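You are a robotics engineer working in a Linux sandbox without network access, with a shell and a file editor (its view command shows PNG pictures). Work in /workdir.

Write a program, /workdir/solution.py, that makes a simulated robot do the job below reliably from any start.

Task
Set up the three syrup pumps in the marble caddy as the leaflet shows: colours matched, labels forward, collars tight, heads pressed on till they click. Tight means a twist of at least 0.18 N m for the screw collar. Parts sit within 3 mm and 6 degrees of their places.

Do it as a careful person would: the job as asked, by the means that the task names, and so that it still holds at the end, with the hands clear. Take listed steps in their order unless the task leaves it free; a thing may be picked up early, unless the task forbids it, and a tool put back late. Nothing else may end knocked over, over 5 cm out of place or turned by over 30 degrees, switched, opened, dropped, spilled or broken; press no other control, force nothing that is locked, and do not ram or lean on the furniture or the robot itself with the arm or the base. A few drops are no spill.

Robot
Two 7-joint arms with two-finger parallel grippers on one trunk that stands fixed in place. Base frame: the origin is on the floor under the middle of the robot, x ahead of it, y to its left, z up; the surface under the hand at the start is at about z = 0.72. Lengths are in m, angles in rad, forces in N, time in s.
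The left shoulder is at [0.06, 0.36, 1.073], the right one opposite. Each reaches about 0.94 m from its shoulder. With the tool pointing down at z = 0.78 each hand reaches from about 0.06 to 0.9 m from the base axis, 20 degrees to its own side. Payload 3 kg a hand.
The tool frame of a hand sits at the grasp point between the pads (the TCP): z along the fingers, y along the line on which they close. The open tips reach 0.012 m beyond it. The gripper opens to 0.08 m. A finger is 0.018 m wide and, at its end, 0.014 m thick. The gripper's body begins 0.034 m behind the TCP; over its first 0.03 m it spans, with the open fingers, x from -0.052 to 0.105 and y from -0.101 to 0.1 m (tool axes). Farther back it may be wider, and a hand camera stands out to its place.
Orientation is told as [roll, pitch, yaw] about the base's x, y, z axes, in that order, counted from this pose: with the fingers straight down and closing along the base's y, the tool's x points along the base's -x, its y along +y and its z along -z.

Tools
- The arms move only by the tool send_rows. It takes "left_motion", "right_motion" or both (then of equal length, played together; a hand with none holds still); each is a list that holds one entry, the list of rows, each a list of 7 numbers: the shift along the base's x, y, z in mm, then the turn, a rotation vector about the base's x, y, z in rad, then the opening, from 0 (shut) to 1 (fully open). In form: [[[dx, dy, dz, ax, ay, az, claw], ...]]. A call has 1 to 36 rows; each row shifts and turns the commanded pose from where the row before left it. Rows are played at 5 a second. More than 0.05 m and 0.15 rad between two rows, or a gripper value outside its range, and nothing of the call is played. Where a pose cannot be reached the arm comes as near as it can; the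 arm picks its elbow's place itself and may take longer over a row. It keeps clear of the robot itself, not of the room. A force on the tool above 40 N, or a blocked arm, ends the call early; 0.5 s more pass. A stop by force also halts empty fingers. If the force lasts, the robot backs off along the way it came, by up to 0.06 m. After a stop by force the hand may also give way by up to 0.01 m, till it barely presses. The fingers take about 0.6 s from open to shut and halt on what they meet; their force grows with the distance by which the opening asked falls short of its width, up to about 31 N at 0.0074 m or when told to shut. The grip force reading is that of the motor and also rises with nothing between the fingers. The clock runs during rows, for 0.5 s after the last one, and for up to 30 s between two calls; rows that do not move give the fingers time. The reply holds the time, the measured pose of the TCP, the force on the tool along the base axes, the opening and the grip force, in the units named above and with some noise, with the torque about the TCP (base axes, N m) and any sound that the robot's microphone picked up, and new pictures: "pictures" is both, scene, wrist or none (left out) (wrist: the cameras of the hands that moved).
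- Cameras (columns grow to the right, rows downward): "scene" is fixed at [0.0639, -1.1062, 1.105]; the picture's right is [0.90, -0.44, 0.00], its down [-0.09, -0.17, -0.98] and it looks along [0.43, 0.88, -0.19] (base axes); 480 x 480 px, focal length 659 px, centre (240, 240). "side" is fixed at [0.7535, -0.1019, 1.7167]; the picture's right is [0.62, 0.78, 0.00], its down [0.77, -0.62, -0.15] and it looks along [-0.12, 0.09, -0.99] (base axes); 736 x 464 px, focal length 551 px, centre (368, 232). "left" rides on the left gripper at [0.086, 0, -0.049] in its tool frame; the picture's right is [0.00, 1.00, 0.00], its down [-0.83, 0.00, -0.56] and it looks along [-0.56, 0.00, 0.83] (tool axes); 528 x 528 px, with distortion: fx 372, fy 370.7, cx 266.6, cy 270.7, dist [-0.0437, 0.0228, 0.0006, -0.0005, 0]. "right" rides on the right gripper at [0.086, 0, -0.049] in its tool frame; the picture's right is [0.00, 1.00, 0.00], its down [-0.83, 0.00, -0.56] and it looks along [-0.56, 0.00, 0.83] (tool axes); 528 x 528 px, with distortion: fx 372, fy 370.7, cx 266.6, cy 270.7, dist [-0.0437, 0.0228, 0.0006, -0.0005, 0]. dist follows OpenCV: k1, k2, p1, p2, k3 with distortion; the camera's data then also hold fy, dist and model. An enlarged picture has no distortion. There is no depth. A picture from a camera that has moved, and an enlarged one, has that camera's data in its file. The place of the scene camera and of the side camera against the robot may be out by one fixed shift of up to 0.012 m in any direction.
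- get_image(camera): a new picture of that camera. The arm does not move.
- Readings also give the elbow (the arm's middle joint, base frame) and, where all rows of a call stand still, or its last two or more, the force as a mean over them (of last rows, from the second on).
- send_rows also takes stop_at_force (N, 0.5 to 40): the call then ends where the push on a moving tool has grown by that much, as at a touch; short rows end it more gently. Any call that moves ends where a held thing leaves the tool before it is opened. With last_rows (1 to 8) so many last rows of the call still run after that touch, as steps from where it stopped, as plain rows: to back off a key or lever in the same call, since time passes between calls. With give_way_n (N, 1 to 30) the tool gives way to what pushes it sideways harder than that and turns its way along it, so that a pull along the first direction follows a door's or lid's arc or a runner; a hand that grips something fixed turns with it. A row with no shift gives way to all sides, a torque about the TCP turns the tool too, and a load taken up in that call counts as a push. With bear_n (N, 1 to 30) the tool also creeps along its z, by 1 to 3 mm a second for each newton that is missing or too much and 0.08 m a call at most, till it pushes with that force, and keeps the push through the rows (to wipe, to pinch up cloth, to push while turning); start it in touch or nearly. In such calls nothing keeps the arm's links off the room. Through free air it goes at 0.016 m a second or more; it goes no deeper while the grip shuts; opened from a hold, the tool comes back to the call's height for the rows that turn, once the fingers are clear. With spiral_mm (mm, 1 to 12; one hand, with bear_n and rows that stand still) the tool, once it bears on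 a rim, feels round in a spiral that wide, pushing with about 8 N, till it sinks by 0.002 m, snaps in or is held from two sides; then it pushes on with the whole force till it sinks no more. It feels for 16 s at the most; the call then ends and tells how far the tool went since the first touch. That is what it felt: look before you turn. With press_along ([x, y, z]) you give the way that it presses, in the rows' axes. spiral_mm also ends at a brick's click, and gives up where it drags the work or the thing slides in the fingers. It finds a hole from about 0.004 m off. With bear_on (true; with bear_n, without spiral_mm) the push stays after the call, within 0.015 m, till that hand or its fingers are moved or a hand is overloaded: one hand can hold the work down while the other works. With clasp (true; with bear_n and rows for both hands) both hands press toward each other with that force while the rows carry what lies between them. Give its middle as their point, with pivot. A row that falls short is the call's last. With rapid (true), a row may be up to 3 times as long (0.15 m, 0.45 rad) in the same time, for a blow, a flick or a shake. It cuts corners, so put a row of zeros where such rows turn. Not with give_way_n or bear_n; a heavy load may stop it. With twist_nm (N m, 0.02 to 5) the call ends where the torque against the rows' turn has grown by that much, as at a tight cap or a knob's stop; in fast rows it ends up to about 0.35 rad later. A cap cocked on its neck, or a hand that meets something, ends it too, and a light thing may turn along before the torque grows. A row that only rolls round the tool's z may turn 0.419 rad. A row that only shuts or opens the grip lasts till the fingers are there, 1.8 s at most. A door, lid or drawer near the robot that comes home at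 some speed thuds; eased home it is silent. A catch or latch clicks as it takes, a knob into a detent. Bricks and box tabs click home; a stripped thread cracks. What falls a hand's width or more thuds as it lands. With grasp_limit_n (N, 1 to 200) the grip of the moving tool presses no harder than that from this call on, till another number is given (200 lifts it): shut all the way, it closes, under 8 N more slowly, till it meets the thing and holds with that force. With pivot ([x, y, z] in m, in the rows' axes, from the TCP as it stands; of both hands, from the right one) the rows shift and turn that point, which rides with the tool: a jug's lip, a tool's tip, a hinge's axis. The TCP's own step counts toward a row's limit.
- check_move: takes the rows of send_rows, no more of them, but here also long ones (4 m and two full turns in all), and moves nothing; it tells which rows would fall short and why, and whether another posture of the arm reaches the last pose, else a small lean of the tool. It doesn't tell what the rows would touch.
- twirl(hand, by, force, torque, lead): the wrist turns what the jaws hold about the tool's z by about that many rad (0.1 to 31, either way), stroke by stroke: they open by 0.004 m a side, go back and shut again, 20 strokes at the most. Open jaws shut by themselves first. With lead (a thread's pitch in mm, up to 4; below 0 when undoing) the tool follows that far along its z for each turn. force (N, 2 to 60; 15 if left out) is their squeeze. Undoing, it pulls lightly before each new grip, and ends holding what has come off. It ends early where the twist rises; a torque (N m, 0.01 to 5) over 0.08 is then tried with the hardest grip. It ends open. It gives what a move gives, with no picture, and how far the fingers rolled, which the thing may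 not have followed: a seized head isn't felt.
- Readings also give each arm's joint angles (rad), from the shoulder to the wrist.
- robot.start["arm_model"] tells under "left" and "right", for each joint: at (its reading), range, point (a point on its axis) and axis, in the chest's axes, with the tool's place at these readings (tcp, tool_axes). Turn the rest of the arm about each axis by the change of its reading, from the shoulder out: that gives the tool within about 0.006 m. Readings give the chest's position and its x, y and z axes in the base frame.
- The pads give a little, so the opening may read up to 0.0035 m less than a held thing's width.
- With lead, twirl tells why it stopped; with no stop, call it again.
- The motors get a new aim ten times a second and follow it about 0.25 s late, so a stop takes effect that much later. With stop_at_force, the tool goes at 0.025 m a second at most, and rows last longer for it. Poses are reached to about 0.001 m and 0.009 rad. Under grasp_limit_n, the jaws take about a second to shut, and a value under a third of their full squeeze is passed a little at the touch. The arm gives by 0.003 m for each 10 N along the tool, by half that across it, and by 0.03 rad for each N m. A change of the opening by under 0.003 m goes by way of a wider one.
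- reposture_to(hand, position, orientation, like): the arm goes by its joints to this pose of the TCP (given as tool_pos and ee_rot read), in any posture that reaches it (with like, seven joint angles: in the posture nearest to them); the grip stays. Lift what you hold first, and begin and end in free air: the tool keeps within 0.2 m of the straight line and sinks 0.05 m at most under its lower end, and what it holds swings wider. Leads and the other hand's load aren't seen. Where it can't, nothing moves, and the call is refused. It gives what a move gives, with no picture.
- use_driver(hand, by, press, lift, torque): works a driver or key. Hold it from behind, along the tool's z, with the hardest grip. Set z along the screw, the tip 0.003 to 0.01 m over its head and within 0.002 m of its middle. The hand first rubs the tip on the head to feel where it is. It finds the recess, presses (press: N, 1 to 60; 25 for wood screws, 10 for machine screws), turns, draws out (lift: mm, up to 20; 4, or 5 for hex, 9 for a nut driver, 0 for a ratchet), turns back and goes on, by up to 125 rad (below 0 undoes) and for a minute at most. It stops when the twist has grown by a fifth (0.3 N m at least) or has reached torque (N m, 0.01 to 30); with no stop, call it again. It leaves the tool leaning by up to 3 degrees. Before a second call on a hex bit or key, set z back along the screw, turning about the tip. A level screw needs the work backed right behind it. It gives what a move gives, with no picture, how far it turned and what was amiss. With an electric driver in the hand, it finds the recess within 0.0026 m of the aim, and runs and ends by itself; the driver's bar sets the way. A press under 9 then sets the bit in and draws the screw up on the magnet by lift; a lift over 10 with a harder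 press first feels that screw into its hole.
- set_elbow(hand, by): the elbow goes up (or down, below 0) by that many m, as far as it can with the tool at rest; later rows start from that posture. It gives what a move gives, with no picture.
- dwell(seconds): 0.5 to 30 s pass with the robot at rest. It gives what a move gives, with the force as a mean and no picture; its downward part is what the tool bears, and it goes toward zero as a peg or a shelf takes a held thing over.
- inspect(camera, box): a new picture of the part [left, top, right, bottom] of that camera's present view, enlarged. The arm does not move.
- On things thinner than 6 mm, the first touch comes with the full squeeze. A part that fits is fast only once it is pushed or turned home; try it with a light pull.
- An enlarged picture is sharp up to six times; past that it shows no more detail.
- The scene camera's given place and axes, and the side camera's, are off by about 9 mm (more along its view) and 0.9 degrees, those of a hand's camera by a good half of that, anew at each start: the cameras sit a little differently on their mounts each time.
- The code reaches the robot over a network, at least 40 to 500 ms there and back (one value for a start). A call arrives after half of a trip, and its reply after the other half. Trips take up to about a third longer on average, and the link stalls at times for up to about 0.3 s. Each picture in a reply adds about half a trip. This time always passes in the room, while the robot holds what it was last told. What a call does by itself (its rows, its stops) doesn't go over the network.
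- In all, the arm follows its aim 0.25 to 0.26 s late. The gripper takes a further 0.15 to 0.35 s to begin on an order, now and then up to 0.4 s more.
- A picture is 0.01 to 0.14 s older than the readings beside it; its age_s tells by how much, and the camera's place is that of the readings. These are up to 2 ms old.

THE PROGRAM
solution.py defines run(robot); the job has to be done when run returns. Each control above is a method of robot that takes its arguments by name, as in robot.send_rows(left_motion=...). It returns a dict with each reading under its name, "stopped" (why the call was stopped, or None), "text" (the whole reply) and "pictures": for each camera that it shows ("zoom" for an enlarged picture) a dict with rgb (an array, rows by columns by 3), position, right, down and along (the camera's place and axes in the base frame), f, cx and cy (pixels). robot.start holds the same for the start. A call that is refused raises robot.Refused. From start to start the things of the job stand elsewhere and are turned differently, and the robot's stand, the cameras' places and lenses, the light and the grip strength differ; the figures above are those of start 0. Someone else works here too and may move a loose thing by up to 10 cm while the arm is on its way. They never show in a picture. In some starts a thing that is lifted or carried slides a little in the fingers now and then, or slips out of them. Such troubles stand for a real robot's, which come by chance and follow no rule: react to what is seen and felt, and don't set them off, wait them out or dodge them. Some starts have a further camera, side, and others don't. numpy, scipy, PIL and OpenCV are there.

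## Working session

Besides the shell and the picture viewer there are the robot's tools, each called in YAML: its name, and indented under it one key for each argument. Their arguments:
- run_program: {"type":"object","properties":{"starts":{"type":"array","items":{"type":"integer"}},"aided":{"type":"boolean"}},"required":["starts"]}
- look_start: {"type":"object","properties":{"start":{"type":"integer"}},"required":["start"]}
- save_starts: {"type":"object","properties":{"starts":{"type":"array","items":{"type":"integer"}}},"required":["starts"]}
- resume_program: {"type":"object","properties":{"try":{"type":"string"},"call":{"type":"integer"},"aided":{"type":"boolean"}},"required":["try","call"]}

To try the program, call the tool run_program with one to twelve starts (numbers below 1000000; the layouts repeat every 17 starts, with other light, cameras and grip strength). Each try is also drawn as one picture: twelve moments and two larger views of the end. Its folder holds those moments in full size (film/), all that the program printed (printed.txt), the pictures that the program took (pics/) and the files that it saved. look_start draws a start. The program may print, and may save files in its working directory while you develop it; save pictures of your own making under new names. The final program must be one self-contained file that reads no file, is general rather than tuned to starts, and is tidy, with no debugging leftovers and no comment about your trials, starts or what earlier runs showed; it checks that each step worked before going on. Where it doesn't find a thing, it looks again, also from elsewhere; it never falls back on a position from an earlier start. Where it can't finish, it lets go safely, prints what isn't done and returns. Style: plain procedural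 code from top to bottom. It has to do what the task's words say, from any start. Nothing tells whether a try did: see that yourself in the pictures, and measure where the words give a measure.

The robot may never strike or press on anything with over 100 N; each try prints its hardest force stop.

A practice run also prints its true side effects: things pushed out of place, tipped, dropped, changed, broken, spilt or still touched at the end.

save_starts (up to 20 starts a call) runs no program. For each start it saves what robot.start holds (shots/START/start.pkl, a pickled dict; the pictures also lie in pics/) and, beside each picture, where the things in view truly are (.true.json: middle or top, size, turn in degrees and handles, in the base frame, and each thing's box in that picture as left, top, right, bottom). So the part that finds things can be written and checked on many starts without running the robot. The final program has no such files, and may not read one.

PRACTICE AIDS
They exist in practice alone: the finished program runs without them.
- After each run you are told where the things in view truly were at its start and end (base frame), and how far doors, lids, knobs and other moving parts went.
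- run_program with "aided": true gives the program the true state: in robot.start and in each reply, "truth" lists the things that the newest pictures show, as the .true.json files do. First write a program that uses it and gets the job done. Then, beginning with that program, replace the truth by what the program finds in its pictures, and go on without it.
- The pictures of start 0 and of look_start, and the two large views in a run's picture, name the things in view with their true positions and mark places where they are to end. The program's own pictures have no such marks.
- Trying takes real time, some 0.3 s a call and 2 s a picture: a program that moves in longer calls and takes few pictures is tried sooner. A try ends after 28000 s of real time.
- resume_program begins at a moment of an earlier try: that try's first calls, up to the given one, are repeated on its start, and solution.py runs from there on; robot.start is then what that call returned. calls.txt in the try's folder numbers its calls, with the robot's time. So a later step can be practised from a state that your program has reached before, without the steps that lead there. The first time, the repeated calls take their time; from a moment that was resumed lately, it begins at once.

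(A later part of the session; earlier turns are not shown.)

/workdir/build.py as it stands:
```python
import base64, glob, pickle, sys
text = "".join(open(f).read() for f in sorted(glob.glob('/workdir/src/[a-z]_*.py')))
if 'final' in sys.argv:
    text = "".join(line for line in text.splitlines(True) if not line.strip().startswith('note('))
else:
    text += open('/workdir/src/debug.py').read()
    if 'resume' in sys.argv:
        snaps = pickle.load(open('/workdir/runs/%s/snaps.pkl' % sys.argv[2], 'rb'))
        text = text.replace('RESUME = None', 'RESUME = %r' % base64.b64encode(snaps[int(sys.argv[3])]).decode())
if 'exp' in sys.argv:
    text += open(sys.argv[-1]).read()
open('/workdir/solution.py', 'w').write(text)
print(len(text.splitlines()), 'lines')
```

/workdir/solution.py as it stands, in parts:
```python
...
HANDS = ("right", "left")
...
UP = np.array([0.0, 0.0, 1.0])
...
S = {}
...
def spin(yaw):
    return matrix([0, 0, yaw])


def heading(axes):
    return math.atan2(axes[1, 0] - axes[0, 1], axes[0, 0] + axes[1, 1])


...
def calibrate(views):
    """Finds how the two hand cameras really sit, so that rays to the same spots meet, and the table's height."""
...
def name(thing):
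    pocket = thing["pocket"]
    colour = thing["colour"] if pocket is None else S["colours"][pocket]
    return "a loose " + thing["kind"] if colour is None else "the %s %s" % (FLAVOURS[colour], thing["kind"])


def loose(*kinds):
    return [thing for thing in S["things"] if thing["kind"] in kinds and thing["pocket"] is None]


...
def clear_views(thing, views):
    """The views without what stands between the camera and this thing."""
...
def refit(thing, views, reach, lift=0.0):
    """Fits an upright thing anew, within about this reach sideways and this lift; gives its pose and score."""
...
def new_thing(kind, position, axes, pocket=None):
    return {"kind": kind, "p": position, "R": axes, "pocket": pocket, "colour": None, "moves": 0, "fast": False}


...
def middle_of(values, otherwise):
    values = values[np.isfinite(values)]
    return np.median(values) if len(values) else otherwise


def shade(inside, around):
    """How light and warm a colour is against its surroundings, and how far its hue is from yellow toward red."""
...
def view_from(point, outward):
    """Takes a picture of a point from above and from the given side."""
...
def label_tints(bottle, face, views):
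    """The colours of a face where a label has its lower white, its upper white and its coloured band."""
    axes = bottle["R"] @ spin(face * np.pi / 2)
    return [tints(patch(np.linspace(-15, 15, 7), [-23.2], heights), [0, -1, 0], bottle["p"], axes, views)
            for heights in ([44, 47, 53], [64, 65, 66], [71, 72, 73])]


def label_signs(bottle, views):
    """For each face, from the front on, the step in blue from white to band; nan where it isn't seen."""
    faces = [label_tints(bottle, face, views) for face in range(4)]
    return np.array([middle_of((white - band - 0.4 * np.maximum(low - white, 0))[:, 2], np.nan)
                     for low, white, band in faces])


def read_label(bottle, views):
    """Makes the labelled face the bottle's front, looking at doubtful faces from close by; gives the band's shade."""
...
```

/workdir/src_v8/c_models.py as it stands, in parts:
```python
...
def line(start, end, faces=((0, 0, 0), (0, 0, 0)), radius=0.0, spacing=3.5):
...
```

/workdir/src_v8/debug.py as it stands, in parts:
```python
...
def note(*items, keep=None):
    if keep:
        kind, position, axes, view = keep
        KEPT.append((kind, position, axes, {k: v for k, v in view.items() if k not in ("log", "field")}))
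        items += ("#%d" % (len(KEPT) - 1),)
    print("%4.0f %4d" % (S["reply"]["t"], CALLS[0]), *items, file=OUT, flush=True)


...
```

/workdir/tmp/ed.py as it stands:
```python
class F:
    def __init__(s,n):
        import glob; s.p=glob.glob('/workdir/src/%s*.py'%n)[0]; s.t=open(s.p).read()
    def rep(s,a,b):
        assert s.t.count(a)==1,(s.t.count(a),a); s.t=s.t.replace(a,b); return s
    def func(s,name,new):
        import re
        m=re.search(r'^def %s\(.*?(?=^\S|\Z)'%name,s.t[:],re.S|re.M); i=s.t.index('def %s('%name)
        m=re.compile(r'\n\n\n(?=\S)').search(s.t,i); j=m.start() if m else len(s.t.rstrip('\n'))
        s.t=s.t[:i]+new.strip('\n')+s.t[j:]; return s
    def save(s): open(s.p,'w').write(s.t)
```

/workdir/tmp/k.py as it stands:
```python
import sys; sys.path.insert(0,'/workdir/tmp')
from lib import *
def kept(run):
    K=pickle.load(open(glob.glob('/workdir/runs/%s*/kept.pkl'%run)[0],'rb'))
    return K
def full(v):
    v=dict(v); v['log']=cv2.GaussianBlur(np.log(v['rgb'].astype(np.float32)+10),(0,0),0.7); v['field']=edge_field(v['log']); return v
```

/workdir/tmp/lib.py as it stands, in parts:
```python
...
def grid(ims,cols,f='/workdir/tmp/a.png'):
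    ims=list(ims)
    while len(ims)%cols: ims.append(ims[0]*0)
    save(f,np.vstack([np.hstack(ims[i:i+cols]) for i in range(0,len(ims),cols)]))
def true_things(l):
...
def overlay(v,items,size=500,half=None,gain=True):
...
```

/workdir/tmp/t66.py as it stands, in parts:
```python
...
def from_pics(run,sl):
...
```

```bash
cd /workdir/tmp; export OMP_NUM_THREADS=1 OPENBLAS_NUM_THREADS=1
cat > e70.py <<'EOF'
from ed import F
F('e_').func('label_signs','''def label_signs(bottle, views):
    """For each face, from the front on, the step in blue from white to band, and how many views show it."""
    faces = [label_tints(bottle, face, views) for face in range(4)]
    steps = np.array([(white - band - 0.4 * np.maximum(low - white, 0))[:, 2] for low, white, band in faces])
    return np.array([middle_of(step, 0.0) for step in steps]), np.isfinite(steps).sum(1)
''').func('read_label','''def read_label(bottle, views):
    """Makes the labelled face the bottle's front, looking at doubtful faces from close by; gives the band's shade."""
    views = clear_views(bottle, views)
    signs, counts = label_signs(bottle, views)
    # Glare on bare glass can pass for a label, so a face that few views show stays doubtful.
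    signs = np.where(counts >= 4, signs, 0.1 + 0.1 * signs)
    for face in np.argsort(-signs):
        note("  label", signs, counts)
        second, best = np.sort(signs)[-2:]
        if best > 0.27 and best - second > 0.2 and (counts[signs.argmax()] > 1 or counts.all()):
            break
        outward = -(bottle["R"] @ spin(face * np.pi / 2))[:, 1]
        close = clear_views(bottle, view_from(bottle["p"] + UP * 0.065 + outward * 0.023, outward))
        new_signs, seen = label_signs(bottle, close)
        signs, counts, views = np.where(seen, new_signs, signs), counts + seen, views + close
    bottle["R"] = bottle["R"] @ spin(signs.argmax() * np.pi / 2)
    low, _, band = label_tints(bottle, 0, views)
    red, green, blue = (band - low).T
    return middle_of(red, -0.35), math.atan2(middle_of(red - green, 0.1), middle_of(green - blue, 0.3))
''').save()
EOF
python e70.py; cd ..; python build.py final; diff tmp/final_v8.py solution.py; awk 'length>120' solution.py; grep -n "note(\|truth" solution.py
cd tmp; cat > t70.py <<'EOF'
from t66 import *
read_label.__globals__['view_from']=lambda p,o:(print('   close look',o[:2]),[])[1]
for s in range(110,117):
    run='047_start%d'%s
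    S.update(mount=dict.fromkeys(HANDS,np.zeros(6)),table=0.72,things=[],held=None,hand='left',colours=[0,1,2])
    V=from_pics(run,slice(0,40)); calibrate(V); S['table']=0.72
    S['things']=[dict(new_thing(q['kind'],q['p'],spin(q['yaw'])),colour=q['colour']) for q in true_things(s%17)]
    for b in loose('bottle'):
        p,R,sc=refit(b,V[::2],0.003,0.001); b.update(p=np.r_[p[:2],0.72],R=R)
        print(s,name(b),'%.2f'%sc,*label_signs(b,clear_views(b,V)))
        print('   ->',read_label(b,V),'%.0f'%np.degrees(heading(b['R']@R.T)))
EOF
time timeout 100 python t70.py
```

```text
1802 lines
1269c1269
<     """For each face, from the front on, the step in blue from white to band; nan where it isn't seen."""
---
>     """For each face, from the front on, the step in blue from white to band, and how many views show it."""
1271,1272c1271,1272
<     return np.array([middle_of((white - band - 0.4 * np.maximum(low - white, 0))[:, 2], np.nan)
<                      for low, white, band in faces])
---
>     steps = np.array([(white - band - 0.4 * np.maximum(low - white, 0))[:, 2] for low, white, band in faces])
>     return np.array([middle_of(step, 0.0) for step in steps]), np.isfinite(steps).sum(1)
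1278c1278,1280
<     signs = np.nan_to_num(label_signs(bottle, views), nan=0.1)
---
>     signs, counts = label_signs(bottle, views)
>     # Glare on bare glass can pass for a label, so a face that few views show stays doubtful.
>     signs = np.where(counts >= 4, signs, 0.1 + 0.1 * signs)
1281c1283
<         if best > 0.27 and best - second > 0.2:
---
>         if best > 0.27 and best - second > 0.2 and (counts[signs.argmax()] > 1 or counts.all()):
1285,1286c1287,1288
<         new_signs = label_signs(bottle, close)
<         signs, views = np.where(np.isfinite(new_signs), new_signs, signs), views + close
---
>         new_signs, seen = label_signs(bottle, close)
>         signs, counts, views = np.where(seen, new_signs, signs), counts + seen, views + close
110 the caramel bottle 1.09 [ 0.   -0.08 -0.08  0.  ] [0 3 2 0]
  label [0.1  0.09 0.09 0.1 ] [0 3 2 0]
   close look [-0.93 -0.36]
  label [0.1  0.09 0.09 0.1 ] [0 3 2 0]
   close look [-0.36  0.93]
  label [0.1  0.09 0.09 0.1 ] [0 3 2 0]
   close look [ 0.36 -0.93]
  label [0.1  0.09 0.09 0.1 ] [0 3 2 0]
   close look [0.93 0.36]
   -> (-0.35, 0.32175055439664224) 0
110 the chocolate bottle 1.10 [ 1.03 -0.03  0.   -0.06] [14 11  2  4]
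  label [ 1.03 -0.03  0.1  -0.06] [14 11  2  4]
   -> (np.float64(-0.8601253032684326), 1.5392547095130977) 0
110 the vanilla bottle 1.22 [ 0.51 -0.01  0.   -0.  ] [4 2 0 4]
  label [ 0.51  0.1   0.1  -0.  ] [4 2 0 4]
   -> (np.float64(-0.04674577713012695), 0.1451550829341554) 0
111 the caramel bottle 1.07 [ 0.48 -0.01 -0.01 -0.03] [ 3  7 12  8]
  label [ 0.15 -0.01 -0.01 -0.03] [ 3  7 12  8]
   close look [ 0.91 -0.4 ]
  label [ 0.15 -0.01 -0.01 -0.03] [ 3  7 12  8]
   close look [0.4  0.91]
  label [ 0.15 -0.01 -0.01 -0.03] [ 3  7 12  8]
   close look [-0.91  0.4 ]
  label [ 0.15 -0.01 -0.01 -0.03] [ 3  7 12  8]
   close look [-0.4  -0.91]
   -> (np.float64(-0.06744050979614258), 0.9246354892822797) 0
111 the chocolate bottle 0.99 [ 1.07  0.    0.   -0.  ] [ 5  0  4 12]
  label [ 1.07  0.1   0.   -0.  ] [ 5  0  4 12]
   -> (np.float64(-0.8947224617004395), 1.3728016880332417) 0
111 the vanilla bottle 1.02 [ 0.41 -0.01 -0.01  0.  ] [ 3 14 13  1]
  label [ 0.14 -0.01 -0.01  0.1 ] [ 3 14 13  1]
   close look [0.38 0.93]
  label [ 0.14 -0.01 -0.01  0.1 ] [ 3 14 13  1]
   close look [ 0.93 -0.38]
  label [ 0.14 -0.01 -0.01  0.1 ] [ 3 14 13  1]
   close look [-0.93  0.38]
  label [ 0.14 -0.01 -0.01  0.1 ] [ 3 14 13  1]
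   close look [-0.38 -0.93]
   -> (np.float64(-0.038259029388427734), 0.1409983524108663) 0
112 the caramel bottle 1.16 [ 0.67 -0.01 -0.05  0.  ] [4 5 5 0]
  label [ 0.67 -0.01 -0.05  0.1 ] [4 5 5 0]
   -> (np.float64(-0.18656301498413086), 0.7647209742079379) 0
112 the chocolate bottle 1.07 [ 0.79  0.   -0.03 -0.02] [ 9  0  3 12]
  label [ 0.79  0.1   0.1  -0.02] [ 9  0  3 12]
   -> (np.float64(-0.8044900894165039), 1.855606150755497) 0
112 the vanilla bottle 1.21 [ 0.36  0.    0.03 -0.  ] [5 7 4 7]
  label [ 0.36  0.    0.03 -0.  ] [5 7 4 7]
   -> (np.float64(0.035944461822509766), 0.11068237418898891) 0
113 the caramel bottle 1.19 [ 0.68  0.   -0.01 -0.02] [ 7  0  5 14]
  label [ 0.68  0.1  -0.01 -0.02] [ 7  0  5 14]
   -> (np.float64(-0.0718393325805664), 1.001568961739337) 0
113 the chocolate bottle 1.19 [ 0.7  -0.04 -0.01 -0.  ] [ 4 12 15  2]
  label [ 0.7  -0.04 -0.01  0.1 ] [ 4 12 15  2]
   -> (np.float64(-0.6798412799835205), 1.6875237826267704) 0
113 the vanilla bottle 1.11 [ 0.5  -0.01 -0.01 -0.02] [ 7 13  2  2]
  label [ 0.5  -0.01  0.1   0.1 ] [ 7 13  2  2]
   -> (np.float64(-0.016594886779785156), 0.14328957380623134) 0
114 the caramel bottle 1.16 [ 0.62 -0.01  0.    0.  ] [8 9 0 0]
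  label [ 0.62 -0.01  0.1   0.1 ] [8 9 0 0]
   -> (np.float64(-0.14442682266235352), 1.0111007107295467) 0
114 the chocolate bottle 1.02 [ 0.88 -0.    0.    0.  ] [12 16  4  2]
  label [ 0.88 -0.    0.    0.1 ] [12 16  4  2]
   -> (np.float64(-0.8306241035461426), 1.970972685949115) 0
114 the vanilla bottle 0.97 [0.31 0.   0.   0.01] [6 0 6 4]
  label [0.31 0.1  0.   0.01] [6 0 6 4]
   -> (np.float64(-0.03797578811645508), 0.1608903650367532) 0
115 the caramel bottle 1.13 [ 0.43  0.    0.1  -0.01] [3 0 4 3]
  label [0.14 0.1  0.1  0.1 ] [3 0 4 3]
   close look [-0.09  1.  ]
  label [0.14 0.1  0.1  0.1 ] [3 0 4 3]
   close look [ 0.09 -1.  ]
  label [0.14 0.1  0.1  0.1 ] [3 0 4 3]
   close look [-1.   -0.09]
  label [0.14 0.1  0.1  0.1 ] [3 0 4 3]
   close look [1.   0.09]
   -> (np.float64(-0.13222599029541016), 1.0358238968288405) 0
115 the chocolate bottle 1.16 [ 0.72  0.   -0.02 -0.01] [2 0 2 9]
  label [ 0.17  0.1   0.1  -0.01] [2 0 2 9]
   close look [ 0.49 -0.87]
  label [ 0.17  0.1   0.1  -0.01] [2 0 2 9]
   close look [0.87 0.49]
  label [ 0.17  0.1   0.1  -0.01] [2 0 2 9]
   close look [-0.49  0.87]
  label [ 0.17  0.1   0.1  -0.01] [2 0 2 9]
   close look [-0.87 -0.49]
   -> (np.float64(-0.7182157039642334), 1.4826552635091867) 0
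115 the vanilla bottle 1.21 [ 0.36 -0.01  0.01 -0.01] [6 8 6 6]
  label [ 0.36 -0.01  0.01 -0.01] [6 8 6 6]
   -> (np.float64(0.012257099151611328), 0.16868122978044536) 0
116 the caramel bottle 1.01 [ 0.96  0.   -0.01 -0.04] [ 7  0  6 17]
  label [ 0.96  0.1  -0.01 -0.04] [ 7  0  6 17]
   -> (np.float64(-0.13324451446533203), 0.6656360311829597) 0
116 the chocolate bottle 1.02 [ 1.37 -0.01 -0.01 -0.01] [7 4 7 4]
  label [ 1.37 -0.01 -0.01 -0.01] [7 4 7 4]
   -> (np.float64(-0.8799691200256348), 1.217324508309049) 0
116 the vanilla bottle 1.07 [ 0.63  0.   -0.01 -0.01] [15  1  2 12]
  label [ 0.63  0.1   0.1  -0.01] [15  1  2 12]
   -> (np.float64(0.017055034637451172), 0.09715399935912686) 0
real	0m54.975s
user	0m59.245s
sys	0m1.433s
```

```bash
cd /workdir; md5sum solution.py tmp/final_v8.py; diff tmp/final_v8.py solution.py | grep -c '^[<>]'; awk 'length>120' solution.py; grep -n "note(\|truth" solution.py; python -c "
ns={}; exec(compile(open('solution.py').read(),'solution.py','exec'),ns); print('ok', callable(ns['run']))"; cp solution.py tmp/final_v9.py; ls runs | tail -3
```

```text
eacb70f14bc85e372d2b6c85051f68f2  solution.py
7fd2c87ec84741b9eb68b4153b1efa34  tmp/final_v8.py
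16
ok True
047_start114
047_start115
047_start116
```

run_program:
  starts: [117,118,119,127]

```text
start 117: the program ran to its end; ended at 1779 s after 825 calls; force stops 0; side effects: none; picture: runs/048_start117/film.png
truly, at the start (base frame, m): marble syrup caddy middle [0.619, -0.014, 0.737], turned -92.0 degrees; square chocolate bottle middle [0.73, 0.031, 0.784], turned 96.0 degrees; brown neck ring middle [0.471, 0.184, 0.724], turned 91.0 degrees; syrup pump middle [0.552, 0.252, 0.801], turned -92.0 degrees; square caramel bottle middle [0.737, -0.036, 0.784], turned 171.0 degrees; orange neck ring middle [0.745, -0.125, 0.724], turned 137.0 degrees; syrup pump middle [0.617, 0.25, 0.801], turned -92.0 degrees; square vanilla bottle middle [0.43, 0.0, 0.784], turned -90.0 degrees; yellow neck ring middle [0.524, 0.044, 0.724], turned 24.0 degrees; syrup pump middle [0.682, 0.247, 0.801], turned -92.0 degrees; screw collar middle [0.672, -0.183, 0.729], turned 17.0 degrees; pump head middle [0.362, -0.054, 0.732], turned -90.0 degrees; screw collar middle [0.765, -0.211, 0.729], turned -157.0 degrees; pump head middle [0.505, -0.172, 0.732], turned 13.0 degrees; screw collar middle [0.605, -0.215, 0.729], turned -90.0 degrees; pump head middle [0.852, -0.299, 0.732], turned 60.0 degrees
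truly, at the end (base frame, m): marble syrup caddy middle [0.619, -0.013, 0.737], turned -92.0 degrees; square chocolate bottle middle [0.622, 0.072, 0.794], turned -93.0 degrees; brown neck ring middle [0.623, 0.072, 0.834], turned 5.0 degrees; syrup pump middle [0.616, -0.099, 0.819], turned -145.0 degrees; square caramel bottle middle [0.619, -0.014, 0.794], turned -4.0 degrees; orange neck ring middle [0.619, -0.013, 0.834], turned -171.0 degrees; syrup pump middle [0.619, -0.013, 0.819], turned -149.0 degrees; square vanilla bottle middle [0.616, -0.099, 0.794], turned -94.0 degrees; yellow neck ring middle [0.616, -0.098, 0.834], turned 87.0 degrees; syrup pump middle [0.622, 0.071, 0.819], turned -109.0 degrees; screw collar middle [0.616, -0.099, 0.853], turned -48.0 degrees; pump head middle [0.61, 0.072, 0.89], turned -92.0 degrees; screw collar middle [0.622, 0.072, 0.853], turned -150.0 degrees; pump head middle [0.603, -0.099, 0.89], turned -91.0 degrees; screw collar middle [0.619, -0.014, 0.853], turned -109.0 degrees; pump head middle [0.607, -0.013, 0.89], turned -91.0 degrees
the caramel collar has twice stopped the hand at 0.25 N m
the chocolate collar has twice stopped the hand at 0.25 N m
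the vanilla collar has twice stopped the hand at 0.25 N m
a loose head isn't where it was
the chocolate head has clicked home
the vanilla head has clicked home
the caramel head has clicked home

start 118: the program ran to its end; ended at 1756 s after 822 calls; force stops 0; side effects: none; picture: runs/048_start118/film.png
truly, at the start (base frame, m): marble syrup caddy middle [0.635, -0.077, 0.737], turned -87.0 degrees; square chocolate bottle middle [0.461, -0.165, 0.784], turned 10.0 degrees; brown neck ring middle [0.745, -0.17, 0.724], turned 16.0 degrees; syrup pump middle [0.642, 0.198, 0.801], turned -88.0 degrees; square caramel bottle middle [0.491, 0.114, 0.784], turned 92.0 degrees; orange neck ring middle [0.533, -0.264, 0.724], turned -63.0 degrees; syrup pump middle [0.707, 0.201, 0.801], turned -88.0 degrees; square vanilla bottle middle [0.436, 0.003, 0.784], turned 122.0 degrees; yellow neck ring middle [0.375, 0.088, 0.724], turned 147.0 degrees; syrup pump middle [0.772, 0.203, 0.801], turned -88.0 degrees; screw collar middle [0.597, -0.288, 0.729], turned -91.0 degrees; pump head middle [0.736, -0.253, 0.732], turned -52.0 degrees; screw collar middle [0.545, -0.152, 0.729], turned -78.0 degrees; pump head middle [0.422, -0.286, 0.732], turned -131.0 degrees; screw collar middle [0.769, -0.005, 0.729], turned 68.0 degrees; pump head middle [0.554, -0.352, 0.732], turned 80.0 degrees
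truly, at the end (base frame, m): marble syrup caddy middle [0.635, -0.077, 0.737], turned -87.0 degrees; square chocolate bottle middle [0.631, 0.007, 0.794], turned -88.0 degrees; brown neck ring middle [0.631, 0.006, 0.834], turned -46.0 degrees; syrup pump middle [0.631, 0.007, 0.819], turned -129.0 degrees; square caramel bottle middle [0.635, -0.078, 0.794], turned -89.0 degrees; orange neck ring middle [0.635, -0.078, 0.834], turned -28.0 degrees; syrup pump middle [0.64, -0.163, 0.819], turned -125.0 degrees; square vanilla bottle middle [0.64, -0.162, 0.794], turned -89.0 degrees; yellow neck ring middle [0.639, -0.162, 0.834], turned 109.0 degrees; syrup pump middle [0.635, -0.077, 0.819], turned -159.0 degrees; screw collar middle [0.631, 0.007, 0.853], turned -104.0 degrees; pump head middle [0.623, -0.078, 0.89], turned -87.0 degrees; screw collar middle [0.635, -0.078, 0.853], turned -56.0 degrees; pump head middle [0.627, -0.163, 0.89], turned -87.0 degrees; screw collar middle [0.64, -0.162, 0.853], turned 42.0 degrees; pump head middle [0.619, 0.007, 0.89], turned -87.0 degrees
a loose collar isn't where it was
the vanilla collar has twice stopped the hand at 0.25 N m
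the caramel collar has twice stopped the hand at 0.25 N m
the chocolate collar has twice stopped the hand at 0.25 N m
the vanilla head has clicked home
the caramel head has clicked home
the chocolate head has clicked home

start 119: the program ran to its end; ended at 1575 s after 730 calls; force stops 0; side effects: none; picture: runs/048_start119/film.png
truly, at the start (base frame, m): marble syrup caddy middle [0.655, -0.055, 0.737], turned -90.0 degrees; square chocolate bottle middle [0.67, 0.138, 0.784], turned 92.0 degrees; brown neck ring middle [0.467, -0.108, 0.724], turned -105.0 degrees; syrup pump middle [0.58, 0.203, 0.801], turned -90.0 degrees; square caramel bottle middle [0.754, 0.022, 0.784], turned 0.0 degrees; orange neck ring middle [0.54, -0.068, 0.724], turned -141.0 degrees; syrup pump middle [0.645, 0.203, 0.801], turned -90.0 degrees; square vanilla bottle middle [0.503, 0.114, 0.784], turned 60.0 degrees; yellow neck ring middle [0.775, -0.147, 0.724], turned 0.0 degrees; syrup pump middle [0.71, 0.203, 0.801], turned -90.0 degrees; screw collar middle [0.697, -0.318, 0.729], turned -134.0 degrees; pump head middle [0.591, -0.331, 0.732], turned 15.0 degrees; screw collar middle [0.561, -0.241, 0.729], turned -19.0 degrees; pump head middle [0.459, -0.273, 0.732], turned 94.0 degrees; screw collar middle [0.522, 0.002, 0.729], turned -136.0 degrees; pump head middle [0.673, -0.231, 0.732], turned 18.0 degrees
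truly, at the end (base frame, m): marble syrup caddy middle [0.655, -0.055, 0.737], turned -90.0 degrees; square chocolate bottle middle [0.655, 0.03, 0.794], turned -92.0 degrees; brown neck ring middle [0.656, 0.03, 0.834], turned -81.0 degrees; syrup pump middle [0.656, 0.03, 0.819], turned -147.0 degrees; square caramel bottle middle [0.655, -0.055, 0.794], turned -92.0 degrees; orange neck ring middle [0.656, -0.055, 0.834], turned 176.0 degrees; syrup pump middle [0.655, -0.14, 0.819], turned -108.0 degrees; square vanilla bottle middle [0.655, -0.14, 0.794], turned -92.0 degrees; yellow neck ring middle [0.655, -0.139, 0.834], turned 28.0 degrees; syrup pump middle [0.656, -0.055, 0.819], turned -163.0 degrees; screw collar middle [0.655, 0.03, 0.853], turned -29.0 degrees; pump head middle [0.643, 0.03, 0.89], turned -90.0 degrees; screw collar middle [0.655, -0.14, 0.853], turned -26.0 degrees; pump head middle [0.643, -0.055, 0.89], turned -89.0 degrees; screw collar middle [0.655, -0.055, 0.853], turned -126.0 degrees; pump head middle [0.643, -0.14, 0.89], turned -90.0 degrees
the vanilla collar has twice stopped the hand at 0.25 N m
the caramel collar has twice stopped the hand at 0.25 N m
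the chocolate collar has twice stopped the hand at 0.25 N m
the caramel head has clicked home
the chocolate head has clicked home
the vanilla head has clicked home

start 127: the program ran to its end; ended at 1661 s after 781 calls; force stops 0; side effects: none; picture: runs/048_start127/film.png
truly, at the start (base frame, m): marble syrup caddy middle [0.629, -0.034, 0.737], turned -94.0 degrees; square chocolate bottle middle [0.764, 0.027, 0.784], turned -132.0 degrees; brown neck ring middle [0.52, -0.012, 0.724], turned -66.0 degrees; syrup pump middle [0.497, 0.197, 0.801], turned -91.0 degrees; square caramel bottle middle [0.395, -0.016, 0.784], turned -69.0 degrees; orange neck ring middle [0.63, -0.259, 0.724], turned -22.0 degrees; syrup pump middle [0.562, 0.197, 0.801], turned -91.0 degrees; square vanilla bottle middle [0.408, 0.122, 0.784], turned 117.0 degrees; yellow neck ring middle [0.75, -0.146, 0.724], turned -160.0 degrees; syrup pump middle [0.627, 0.196, 0.801], turned -91.0 degrees; screw collar middle [0.522, -0.197, 0.729], turned 86.0 degrees; pump head middle [0.448, -0.304, 0.732], turned 60.0 degrees; screw collar middle [0.599, -0.344, 0.729], turned 105.0 degrees; pump head middle [0.751, -0.284, 0.732], turned 165.0 degrees; screw collar middle [0.715, -0.353, 0.729], turned 12.0 degrees; pump head middle [0.434, -0.106, 0.732], turned -11.0 degrees
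truly, at the end (base frame, m): marble syrup caddy middle [0.63, -0.034, 0.737], turned -94.0 degrees; square chocolate bottle middle [0.635, 0.051, 0.794], turned -96.0 degrees; brown neck ring middle [0.635, 0.051, 0.834], turned -7.0 degrees; syrup pump middle [0.629, -0.034, 0.819], turned -145.0 degrees; square caramel bottle middle [0.63, -0.034, 0.794], turned -96.0 degrees; orange neck ring middle [0.63, -0.034, 0.834], turned -22.0 degrees; syrup pump middle [0.635, 0.05, 0.819], turned -131.0 degrees; square vanilla bottle middle [0.624, -0.119, 0.794], turned -96.0 degrees; yellow neck ring middle [0.625, -0.118, 0.834], turned -122.0 degrees; syrup pump middle [0.624, -0.119, 0.819], turned -155.0 degrees; screw collar middle [0.624, -0.119, 0.853], turned 80.0 degrees; pump head middle [0.612, -0.119, 0.89], turned -94.0 degrees; screw collar middle [0.635, 0.051, 0.853], turned -144.0 degrees; pump head middle [0.623, 0.051, 0.89], turned -93.0 degrees; screw collar middle [0.63, -0.034, 0.853], turned 128.0 degrees; pump head middle [0.617, -0.033, 0.89], turned -94.0 degrees
the caramel ring isn't where it was
the vanilla collar has twice stopped the hand at 0.25 N m
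the chocolate collar has twice stopped the hand at 0.25 N m
the caramel collar has twice stopped the hand at 0.25 N m
the caramel head has clicked home
the chocolate head has clicked home
the vanilla head has clicked home
```

```bash
cd /workdir/tmp; export OMP_NUM_THREADS=1 OPENBLAS_NUM_THREADS=1
cat > t71.py <<'EOF'
from t66 import *
run='048_start117'
S.update(mount=dict.fromkeys(HANDS,np.zeros(6)),table=0.72,things=[],held=None,hand='left',colours=[0,1,2])
V=from_pics(run,slice(0,40)); calibrate(V); S['table']=0.72
X=from_pics(run,slice(40,49))
print([(v['hand'],v['tool'][0]) for v in X])
S['things']=[dict(new_thing(q['kind'],q['p'],spin(q['yaw'])),colour=q['colour']) for q in true_things(15)]
for b in loose('bottle'):
    p,R,s=refit(b,V[::2],0.003,0.001); b.update(p=np.r_[p[:2],0.72],R=R)
    print(name(b),'%.2f'%s,*label_signs(b,clear_views(b,V)))
b=[t for t in loose('bottle') if t['colour']==1][0]; C=clear_views(b,V+X); ims=[]
for face in range(4):
    low,white,band=label_tints(b,face,C); ok=np.nonzero(np.isfinite((low+white+band)[:,0]))[0]
    for i in ok: print(face,i,low[i],white[i],band[i],'%.2f'%(white-band-0.4*np.maximum(low-white,0))[i,2])
m=np.vstack([line((-15,-23.2,z),(15,-23.2,z)) for z in (44,65,72)])
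ims=[overlay(v,[(m,b['p'],b['R'])],300) for v in X[:6]]
ims+=[cv2.resize(cv2.imread(f)[...,::-1],ims[0].shape[1::-1]) for f in sorted(glob.glob('/workdir/runs/047_start113/pics/*.png'))[-2:]]
grid(ims,4)
EOF
timeout 40 python t71.py; grep -n "def tints" -A22 ../src/*.py; grep -n "def clear_views" -A16 ../src/*.py
```

```text
[('right', array([ 0.74, -0.04,  0.94])), ('left', array([0.8 , 0.04, 0.94])), ('left', array([0.75, 0.04, 0.94])), ('right', array([ 0.81, -0.05,  0.94])), ('right', array([ 0.72, -0.11,  0.94])), ('right', array([ 0.66, -0.02,  0.94])), ('left', array([0.43, 0.07, 0.94])), ('left', array([0.5 , 0.  , 0.94])), ('left', array([ 0.36, -0.  ,  0.94]))]
the caramel bottle 1.00 [ 0.18 -0.04 -0.   -0.  ] [ 1 15 10  1]
the chocolate bottle 1.14 [-0.47 -0.02 -0.02  0.01] [ 1 10 16  1]
the vanilla bottle 0.96 [ 0.   -0.    0.   -0.01] [0 2 1 3]
0 36 [4.24 4.2  4.09] [4.24 4.13 3.99] [4.18 3.96 3.77] 0.18
1 2 [4.32 3.91 3.66] [4.38 4.01 3.81] [4.41 4.04 3.85] -0.04
1 3 [4.27 3.85 3.57] [4.35 3.97 3.75] [4.35 3.96 3.76] -0.01
1 4 [4.35 4.08 3.92] [4.35 4.04 3.88] [4.35 4.03 3.85] 0.01
1 5 [4.33 4.04 3.89] [4.34 4.02 3.84] [4.35 4.   3.8 ] 0.03
1 8 [4.31 4.07 3.93] [4.29 4.01 3.86] [4.29 4.01 3.84] -0.01
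1 9 [4.35 4.18 4.06] [4.34 4.11 3.97] [4.32 4.08 3.93] 0.01
1 10 [4.32 3.96 3.72] [4.3  3.9  3.66] [4.31 3.92 3.7 ] -0.06
1 11 [4.29 3.89 3.61] [4.29 3.88 3.65] [4.31 3.91 3.7 ] -0.06
1 22 [4.77 4.22 3.8 ] [4.83 4.37 4.07] [4.86 4.42 4.16] -0.09
1 23 [4.79 4.25 3.86] [4.84 4.38 4.08] [4.89 4.46 4.2 ] -0.12
1 24 [4.8  4.43 4.19] [4.82 4.41 4.13] [4.78 4.29 3.92] 0.19
1 25 [4.74 4.38 4.13] [4.76 4.35 4.08] [4.71 4.25 3.92] 0.14
1 30 [4.72 4.24 3.9 ] [4.78 4.37 4.11] [4.8  4.39 4.15] -0.04
1 31 [4.72 4.23 3.92] [4.78 4.36 4.1 ] [4.79 4.37 4.14] -0.04
1 33 [4.82 4.53 4.32] [4.86 4.57 4.37] [4.91 4.64 4.44] -0.07
1 45 [4.36 3.92 3.64] [4.4  4.02 3.78] [4.44 4.07 3.86] -0.08
1 48 [4.87 4.55 4.35] [4.91 4.6  4.39] [4.93 4.61 4.4 ] -0.01
2 6 [4.79 4.28 3.8 ] [4.79 4.24 3.73] [4.76 4.15 3.65] 0.05
2 7 [4.81 4.34 3.85] [4.83 4.33 3.83] [4.76 4.23 3.74] 0.09
2 10 [4.7  4.29 4.01] [4.69 4.26 3.96] [4.69 4.25 3.93] 0.01
2 11 [4.69 4.36 4.13] [4.67 4.31 4.05] [4.67 4.29 4.02] -0.00
2 12 [4.72 4.13 3.66] [4.75 4.14 3.62] [4.78 4.17 3.64] -0.04
2 13 [4.92 4.43 3.94] [4.88 4.36 3.89] [4.86 4.35 4.01] -0.14
2 14 [4.75 4.31 3.79] [4.77 4.3  3.78] [4.79 4.34 3.8 ] -0.03
2 15 [4.85 4.4  3.89] [4.86 4.41 3.87] [4.87 4.41 3.87] -0.01
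2 18 [4.7  4.26 3.95] [4.72 4.25 3.9 ] [4.74 4.25 3.88] 0.00
2 19 [4.68 4.2  3.86] [4.82 4.35 3.84] [4.83 4.35 3.84] -0.01
2 40 [4.82 4.44 4.16] [4.82 4.41 4.06] [4.83 4.39 4.03] -0.01
2 44 [4.75 4.25 3.75] [4.82 4.28 3.8 ] [4.85 4.35 3.85] -0.05
3 18 [4.32 4.22 4.13] [4.27 4.14 4.05] [4.25 4.11 4.02] -0.00
3 41 [4.56 4.35 4.21] [4.53 4.26 4.13] [4.52 4.25 4.1 ] -0.01
3 43 [4.17 3.98 3.87] [4.15 3.91 3.75] [4.04 3.76 3.57] 0.14
../src/c_models.py:256:def tints(points, normal, position, axes, views):
../src/c_models.py-257-    """The log colour of a patch of the thing in each view, or nan where the view doesn't show it."""
../src/c_models.py-258-    points, result = position + np.asarray(points) @ axes.T / 1000, np.full((len(views), 3), np.nan)
../src/c_models.py-259-    for row, view in zip(result, views):
../src/c_models.py-260-        pixels, sight = project(view, points)[None], view["p"] - points.mean(0)
../src/c_models.py-261-        if sample(view["mask"], pixels).all() and sight @ axes @ normal > 0.25 * np.linalg.norm(sight):
../src/c_models.py-262-            row[:] = np.median(sample(view["log"], pixels)[0], 0)
../src/c_models.py-263-    return result
../src/c_models.py-264-
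../src/c_models.py-265-
../src/c_models.py-266-def patch(xs, ys, zs):
../src/c_models.py-267-    return np.stack(np.meshgrid(xs, ys, zs), -1).reshape(-1, 3)
../src/c_models.py-268-
../src/c_models.py-269-
../src/c_models.py-270-def masked(view, things):
../src/c_models.py-271-    """The view without the parts of it that these things cover."""
../src/c_models.py-272-    mask = view["mask"].copy()
../src/c_models.py-273-    for thing in things:
../src/c_models.py-274-        for points in solids(thing):
../src/c_models.py-275-            if ((points - view["p"]) @ view["R"][:, 2]).min() > 0.01:
../src/c_models.py-276-                cv2.fillConvexPoly(mask, cv2.convexHull(project(view, points).astype(np.int32)), 0)
../src/c_models.py-277-    return dict(view, mask=mask)
../src/e_stock.py:30:def clear_views(thing, views):
../src/e_stock.py-31-    """The views without what stands between the camera and this thing."""
../src/e_stock.py-32-    def hides(other, view):
../src/e_stock.py-33-        if other["kind"] == "caddy" or (other["pocket"] is not None and other["pocket"] == thing["pocket"]):
../src/e_stock.py-34-            return False
../src/e_stock.py-35-        nearer = np.linalg.norm((other["p"] - view["p"])[:2]) < np.linalg.norm((thing["p"] - view["p"])[:2])
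../src/e_stock.py-36-        return nearer or thing["kind"] == "caddy"
../src/e_stock.py-37-    return [masked(view, [other for other in others(thing) if hides(other, view)]) for view in views]
../src/e_stock.py-38-
../src/e_stock.py-39-
../src/e_stock.py-40-def refit(thing, views, reach, lift=0.0):
../src/e_stock.py-41-    """Fits an upright thing anew, within about this reach sideways and this lift; gives its pose and score."""
../src/e_stock.py-42-    model, views = model_of(thing, views), clear_views(thing, views)
../src/e_stock.py-43-    turn = 0 if model is MOUTH else TURN_PER_SHIFT.get(thing["kind"], 35) * reach
../src/e_stock.py-44-    fits = [fit(model, thing["p"], spin(heading(thing["R"])), views, [reach * share, reach * share, lift, 0, 0, turn])
../src/e_stock.py-45-            for share in (0.4, 1)]
../src/e_stock.py-46-    return max(fits, key=lambda found: found[2])
```

View /workdir/tmp/a.png

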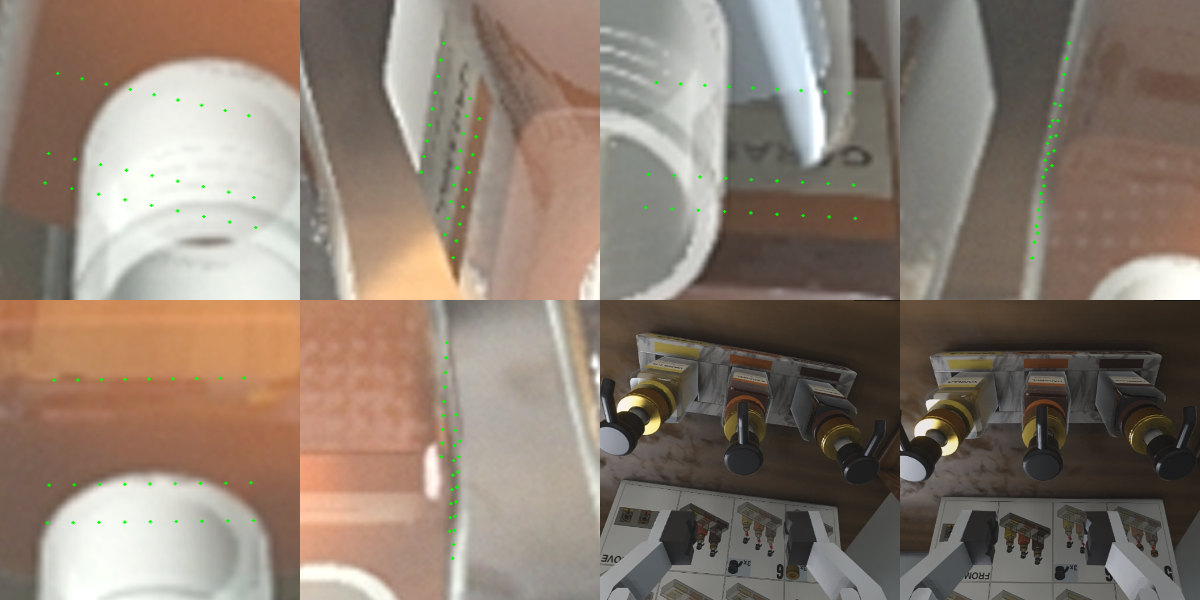

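```bash
cd /workdir/tmp; export OMP_NUM_THREADS=1 OPENBLAS_NUM_THREADS=1
cat > e72.py <<'EOF'
from ed import F
F('e_').rep('''    signs = np.where(counts >= 4, signs, 0.1 + 0.1 * signs)
''','''    doubtful = counts < 4
    signs = np.where(doubtful, 0.1 + 0.1 * signs, signs)
''').rep('''    bottle["R"] = bottle["R"] @ spin(signs.argmax() * np.pi / 2)
''','''        doubtful &= seen == 0
    # A face that stays hidden is likelier to bear the label than one that shows only a faint step.
    bottle["R"] = bottle["R"] @ spin((signs + 0.1 * doubtful).argmax() * np.pi / 2)
''').save()
EOF
python e72.py; cd ..; python build.py final; cp solution.py tmp/final_v10.py; cp tmp/final_v9.py solution.py; diff tmp/final_v9.py tmp/final_v10.py
cd tmp; cat > t72.py <<'EOF'
from t66 import *
builds={}
for v in ('v9','v10'):
    ns={}; exec(compile(open('final_%s.py'%v).read(),v,'exec'),ns); ns['S']=S; builds[v]=ns
for run in ('048_start117','048_start118','048_start119','048_start127','043_start100','047_start111','047_start114','047_start115'):
    s=int(run.split('start')[1])
    S.update(mount=dict.fromkeys(HANDS,np.zeros(6)),table=0.72,things=[],held=None,hand='left',colours=[0,1,2])
    V=from_pics(run,slice(0,40)); calibrate(V); S['table']=0.72
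    X=from_pics(run,slice(40,53))
    def recorded(point,outward):
        want=np.r_[(point+0.05*outward)[:2],0.94]
        return [x for x in X if np.linalg.norm(x['tool'][0]-want)<0.012][:1]
    S['things']=[dict(new_thing(q['kind'],q['p'],spin(q['yaw'])),colour=q['colour']) for q in true_things(s%17)]
    for b in loose('bottle'):
        p,R,sc=refit(b,V[::2],0.003,0.001); b.update(p=np.r_[p[:2],0.72],R=R)
    for b in loose('bottle'):
        R=b['R']; out=[]
        for v,ns in builds.items():
            ns['view_from']=recorded; b['R']=R@spin(np.pi/2); ns['read_label'](b,V)
            out.append('%s error %d'%(v,round(np.degrees(heading(b['R']@R.T))))); b['R']=R
        print(s,name(b),out,flush=True)
EOF
timeout 120 python t72.py
```

```text
1805 lines
1280c1280,1281
<     signs = np.where(counts >= 4, signs, 0.1 + 0.1 * signs)
---
>     doubtful = counts < 4
>     signs = np.where(doubtful, 0.1 + 0.1 * signs, signs)
1289c1290,1292
<     bottle["R"] = bottle["R"] @ spin(signs.argmax() * np.pi / 2)
---
>         doubtful &= seen == 0
>     # A face that stays hidden is likelier to bear the label than one that shows only a faint step.
>     bottle["R"] = bottle["R"] @ spin((signs + 0.1 * doubtful).argmax() * np.pi / 2)
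117 the caramel bottle ['v9 error -90', 'v10 error 0']
117 the chocolate bottle ['v9 error -90', 'v10 error -90']
117 the vanilla bottle ['v9 error 0', 'v10 error 0']
118 the caramel bottle ['v9 error 0', 'v10 error 0']
118 the chocolate bottle ['v9 error 0', 'v10 error 0']
118 the vanilla bottle ['v9 error 0', 'v10 error 0']
119 the caramel bottle ['v9 error 0', 'v10 error 0']
119 the chocolate bottle ['v9 error 0', 'v10 error 0']
119 the vanilla bottle ['v9 error 0', 'v10 error 0']
127 the caramel bottle ['v9 error 0', 'v10 error 0']
127 the chocolate bottle ['v9 error 0', 'v10 error 0']
127 the vanilla bottle ['v9 error 0', 'v10 error 0']
100 the caramel bottle ['v9 error 0', 'v10 error 0']
100 the chocolate bottle ['v9 error 0', 'v10 error 0']
100 the vanilla bottle ['v9 error 0', 'v10 error 0']
111 the caramel bottle ['v9 error 0', 'v10 error 0']
111 the chocolate bottle ['v9 error 0', 'v10 error 0']
111 the vanilla bottle ['v9 error 0', 'v10 error 0']
114 the caramel bottle ['v9 error 0', 'v10 error 0']
114 the chocolate bottle ['v9 error 0', 'v10 error 0']
114 the vanilla bottle ['v9 error 0', 'v10 error 0']
115 the caramel bottle ['v9 error 0', 'v10 error 0']
115 the chocolate bottle ['v9 error 0', 'v10 error 0']
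115 the vanilla bottle ['v9 error 0', 'v10 error 0']
```

```bash
cd /workdir; cp tmp/final_v10.py solution.py; awk 'length>120' solution.py; grep -n "note(\|truth" solution.py; python -c "
ns={}; exec(compile(open('solution.py').read(),'solution.py','exec'),ns); print('ok', callable(ns['run']))"; diff tmp/final_v9.py solution.py
```

```text
ok True
1280c1280,1281
<     signs = np.where(counts >= 4, signs, 0.1 + 0.1 * signs)
---
>     doubtful = counts < 4
>     signs = np.where(doubtful, 0.1 + 0.1 * signs, signs)
1289c1290,1292
<     bottle["R"] = bottle["R"] @ spin(signs.argmax() * np.pi / 2)
---
>         doubtful &= seen == 0
>     # A face that stays hidden is likelier to bear the label than one that shows only a faint step.
>     bottle["R"] = bottle["R"] @ spin((signs + 0.1 * doubtful).argmax() * np.pi / 2)
```

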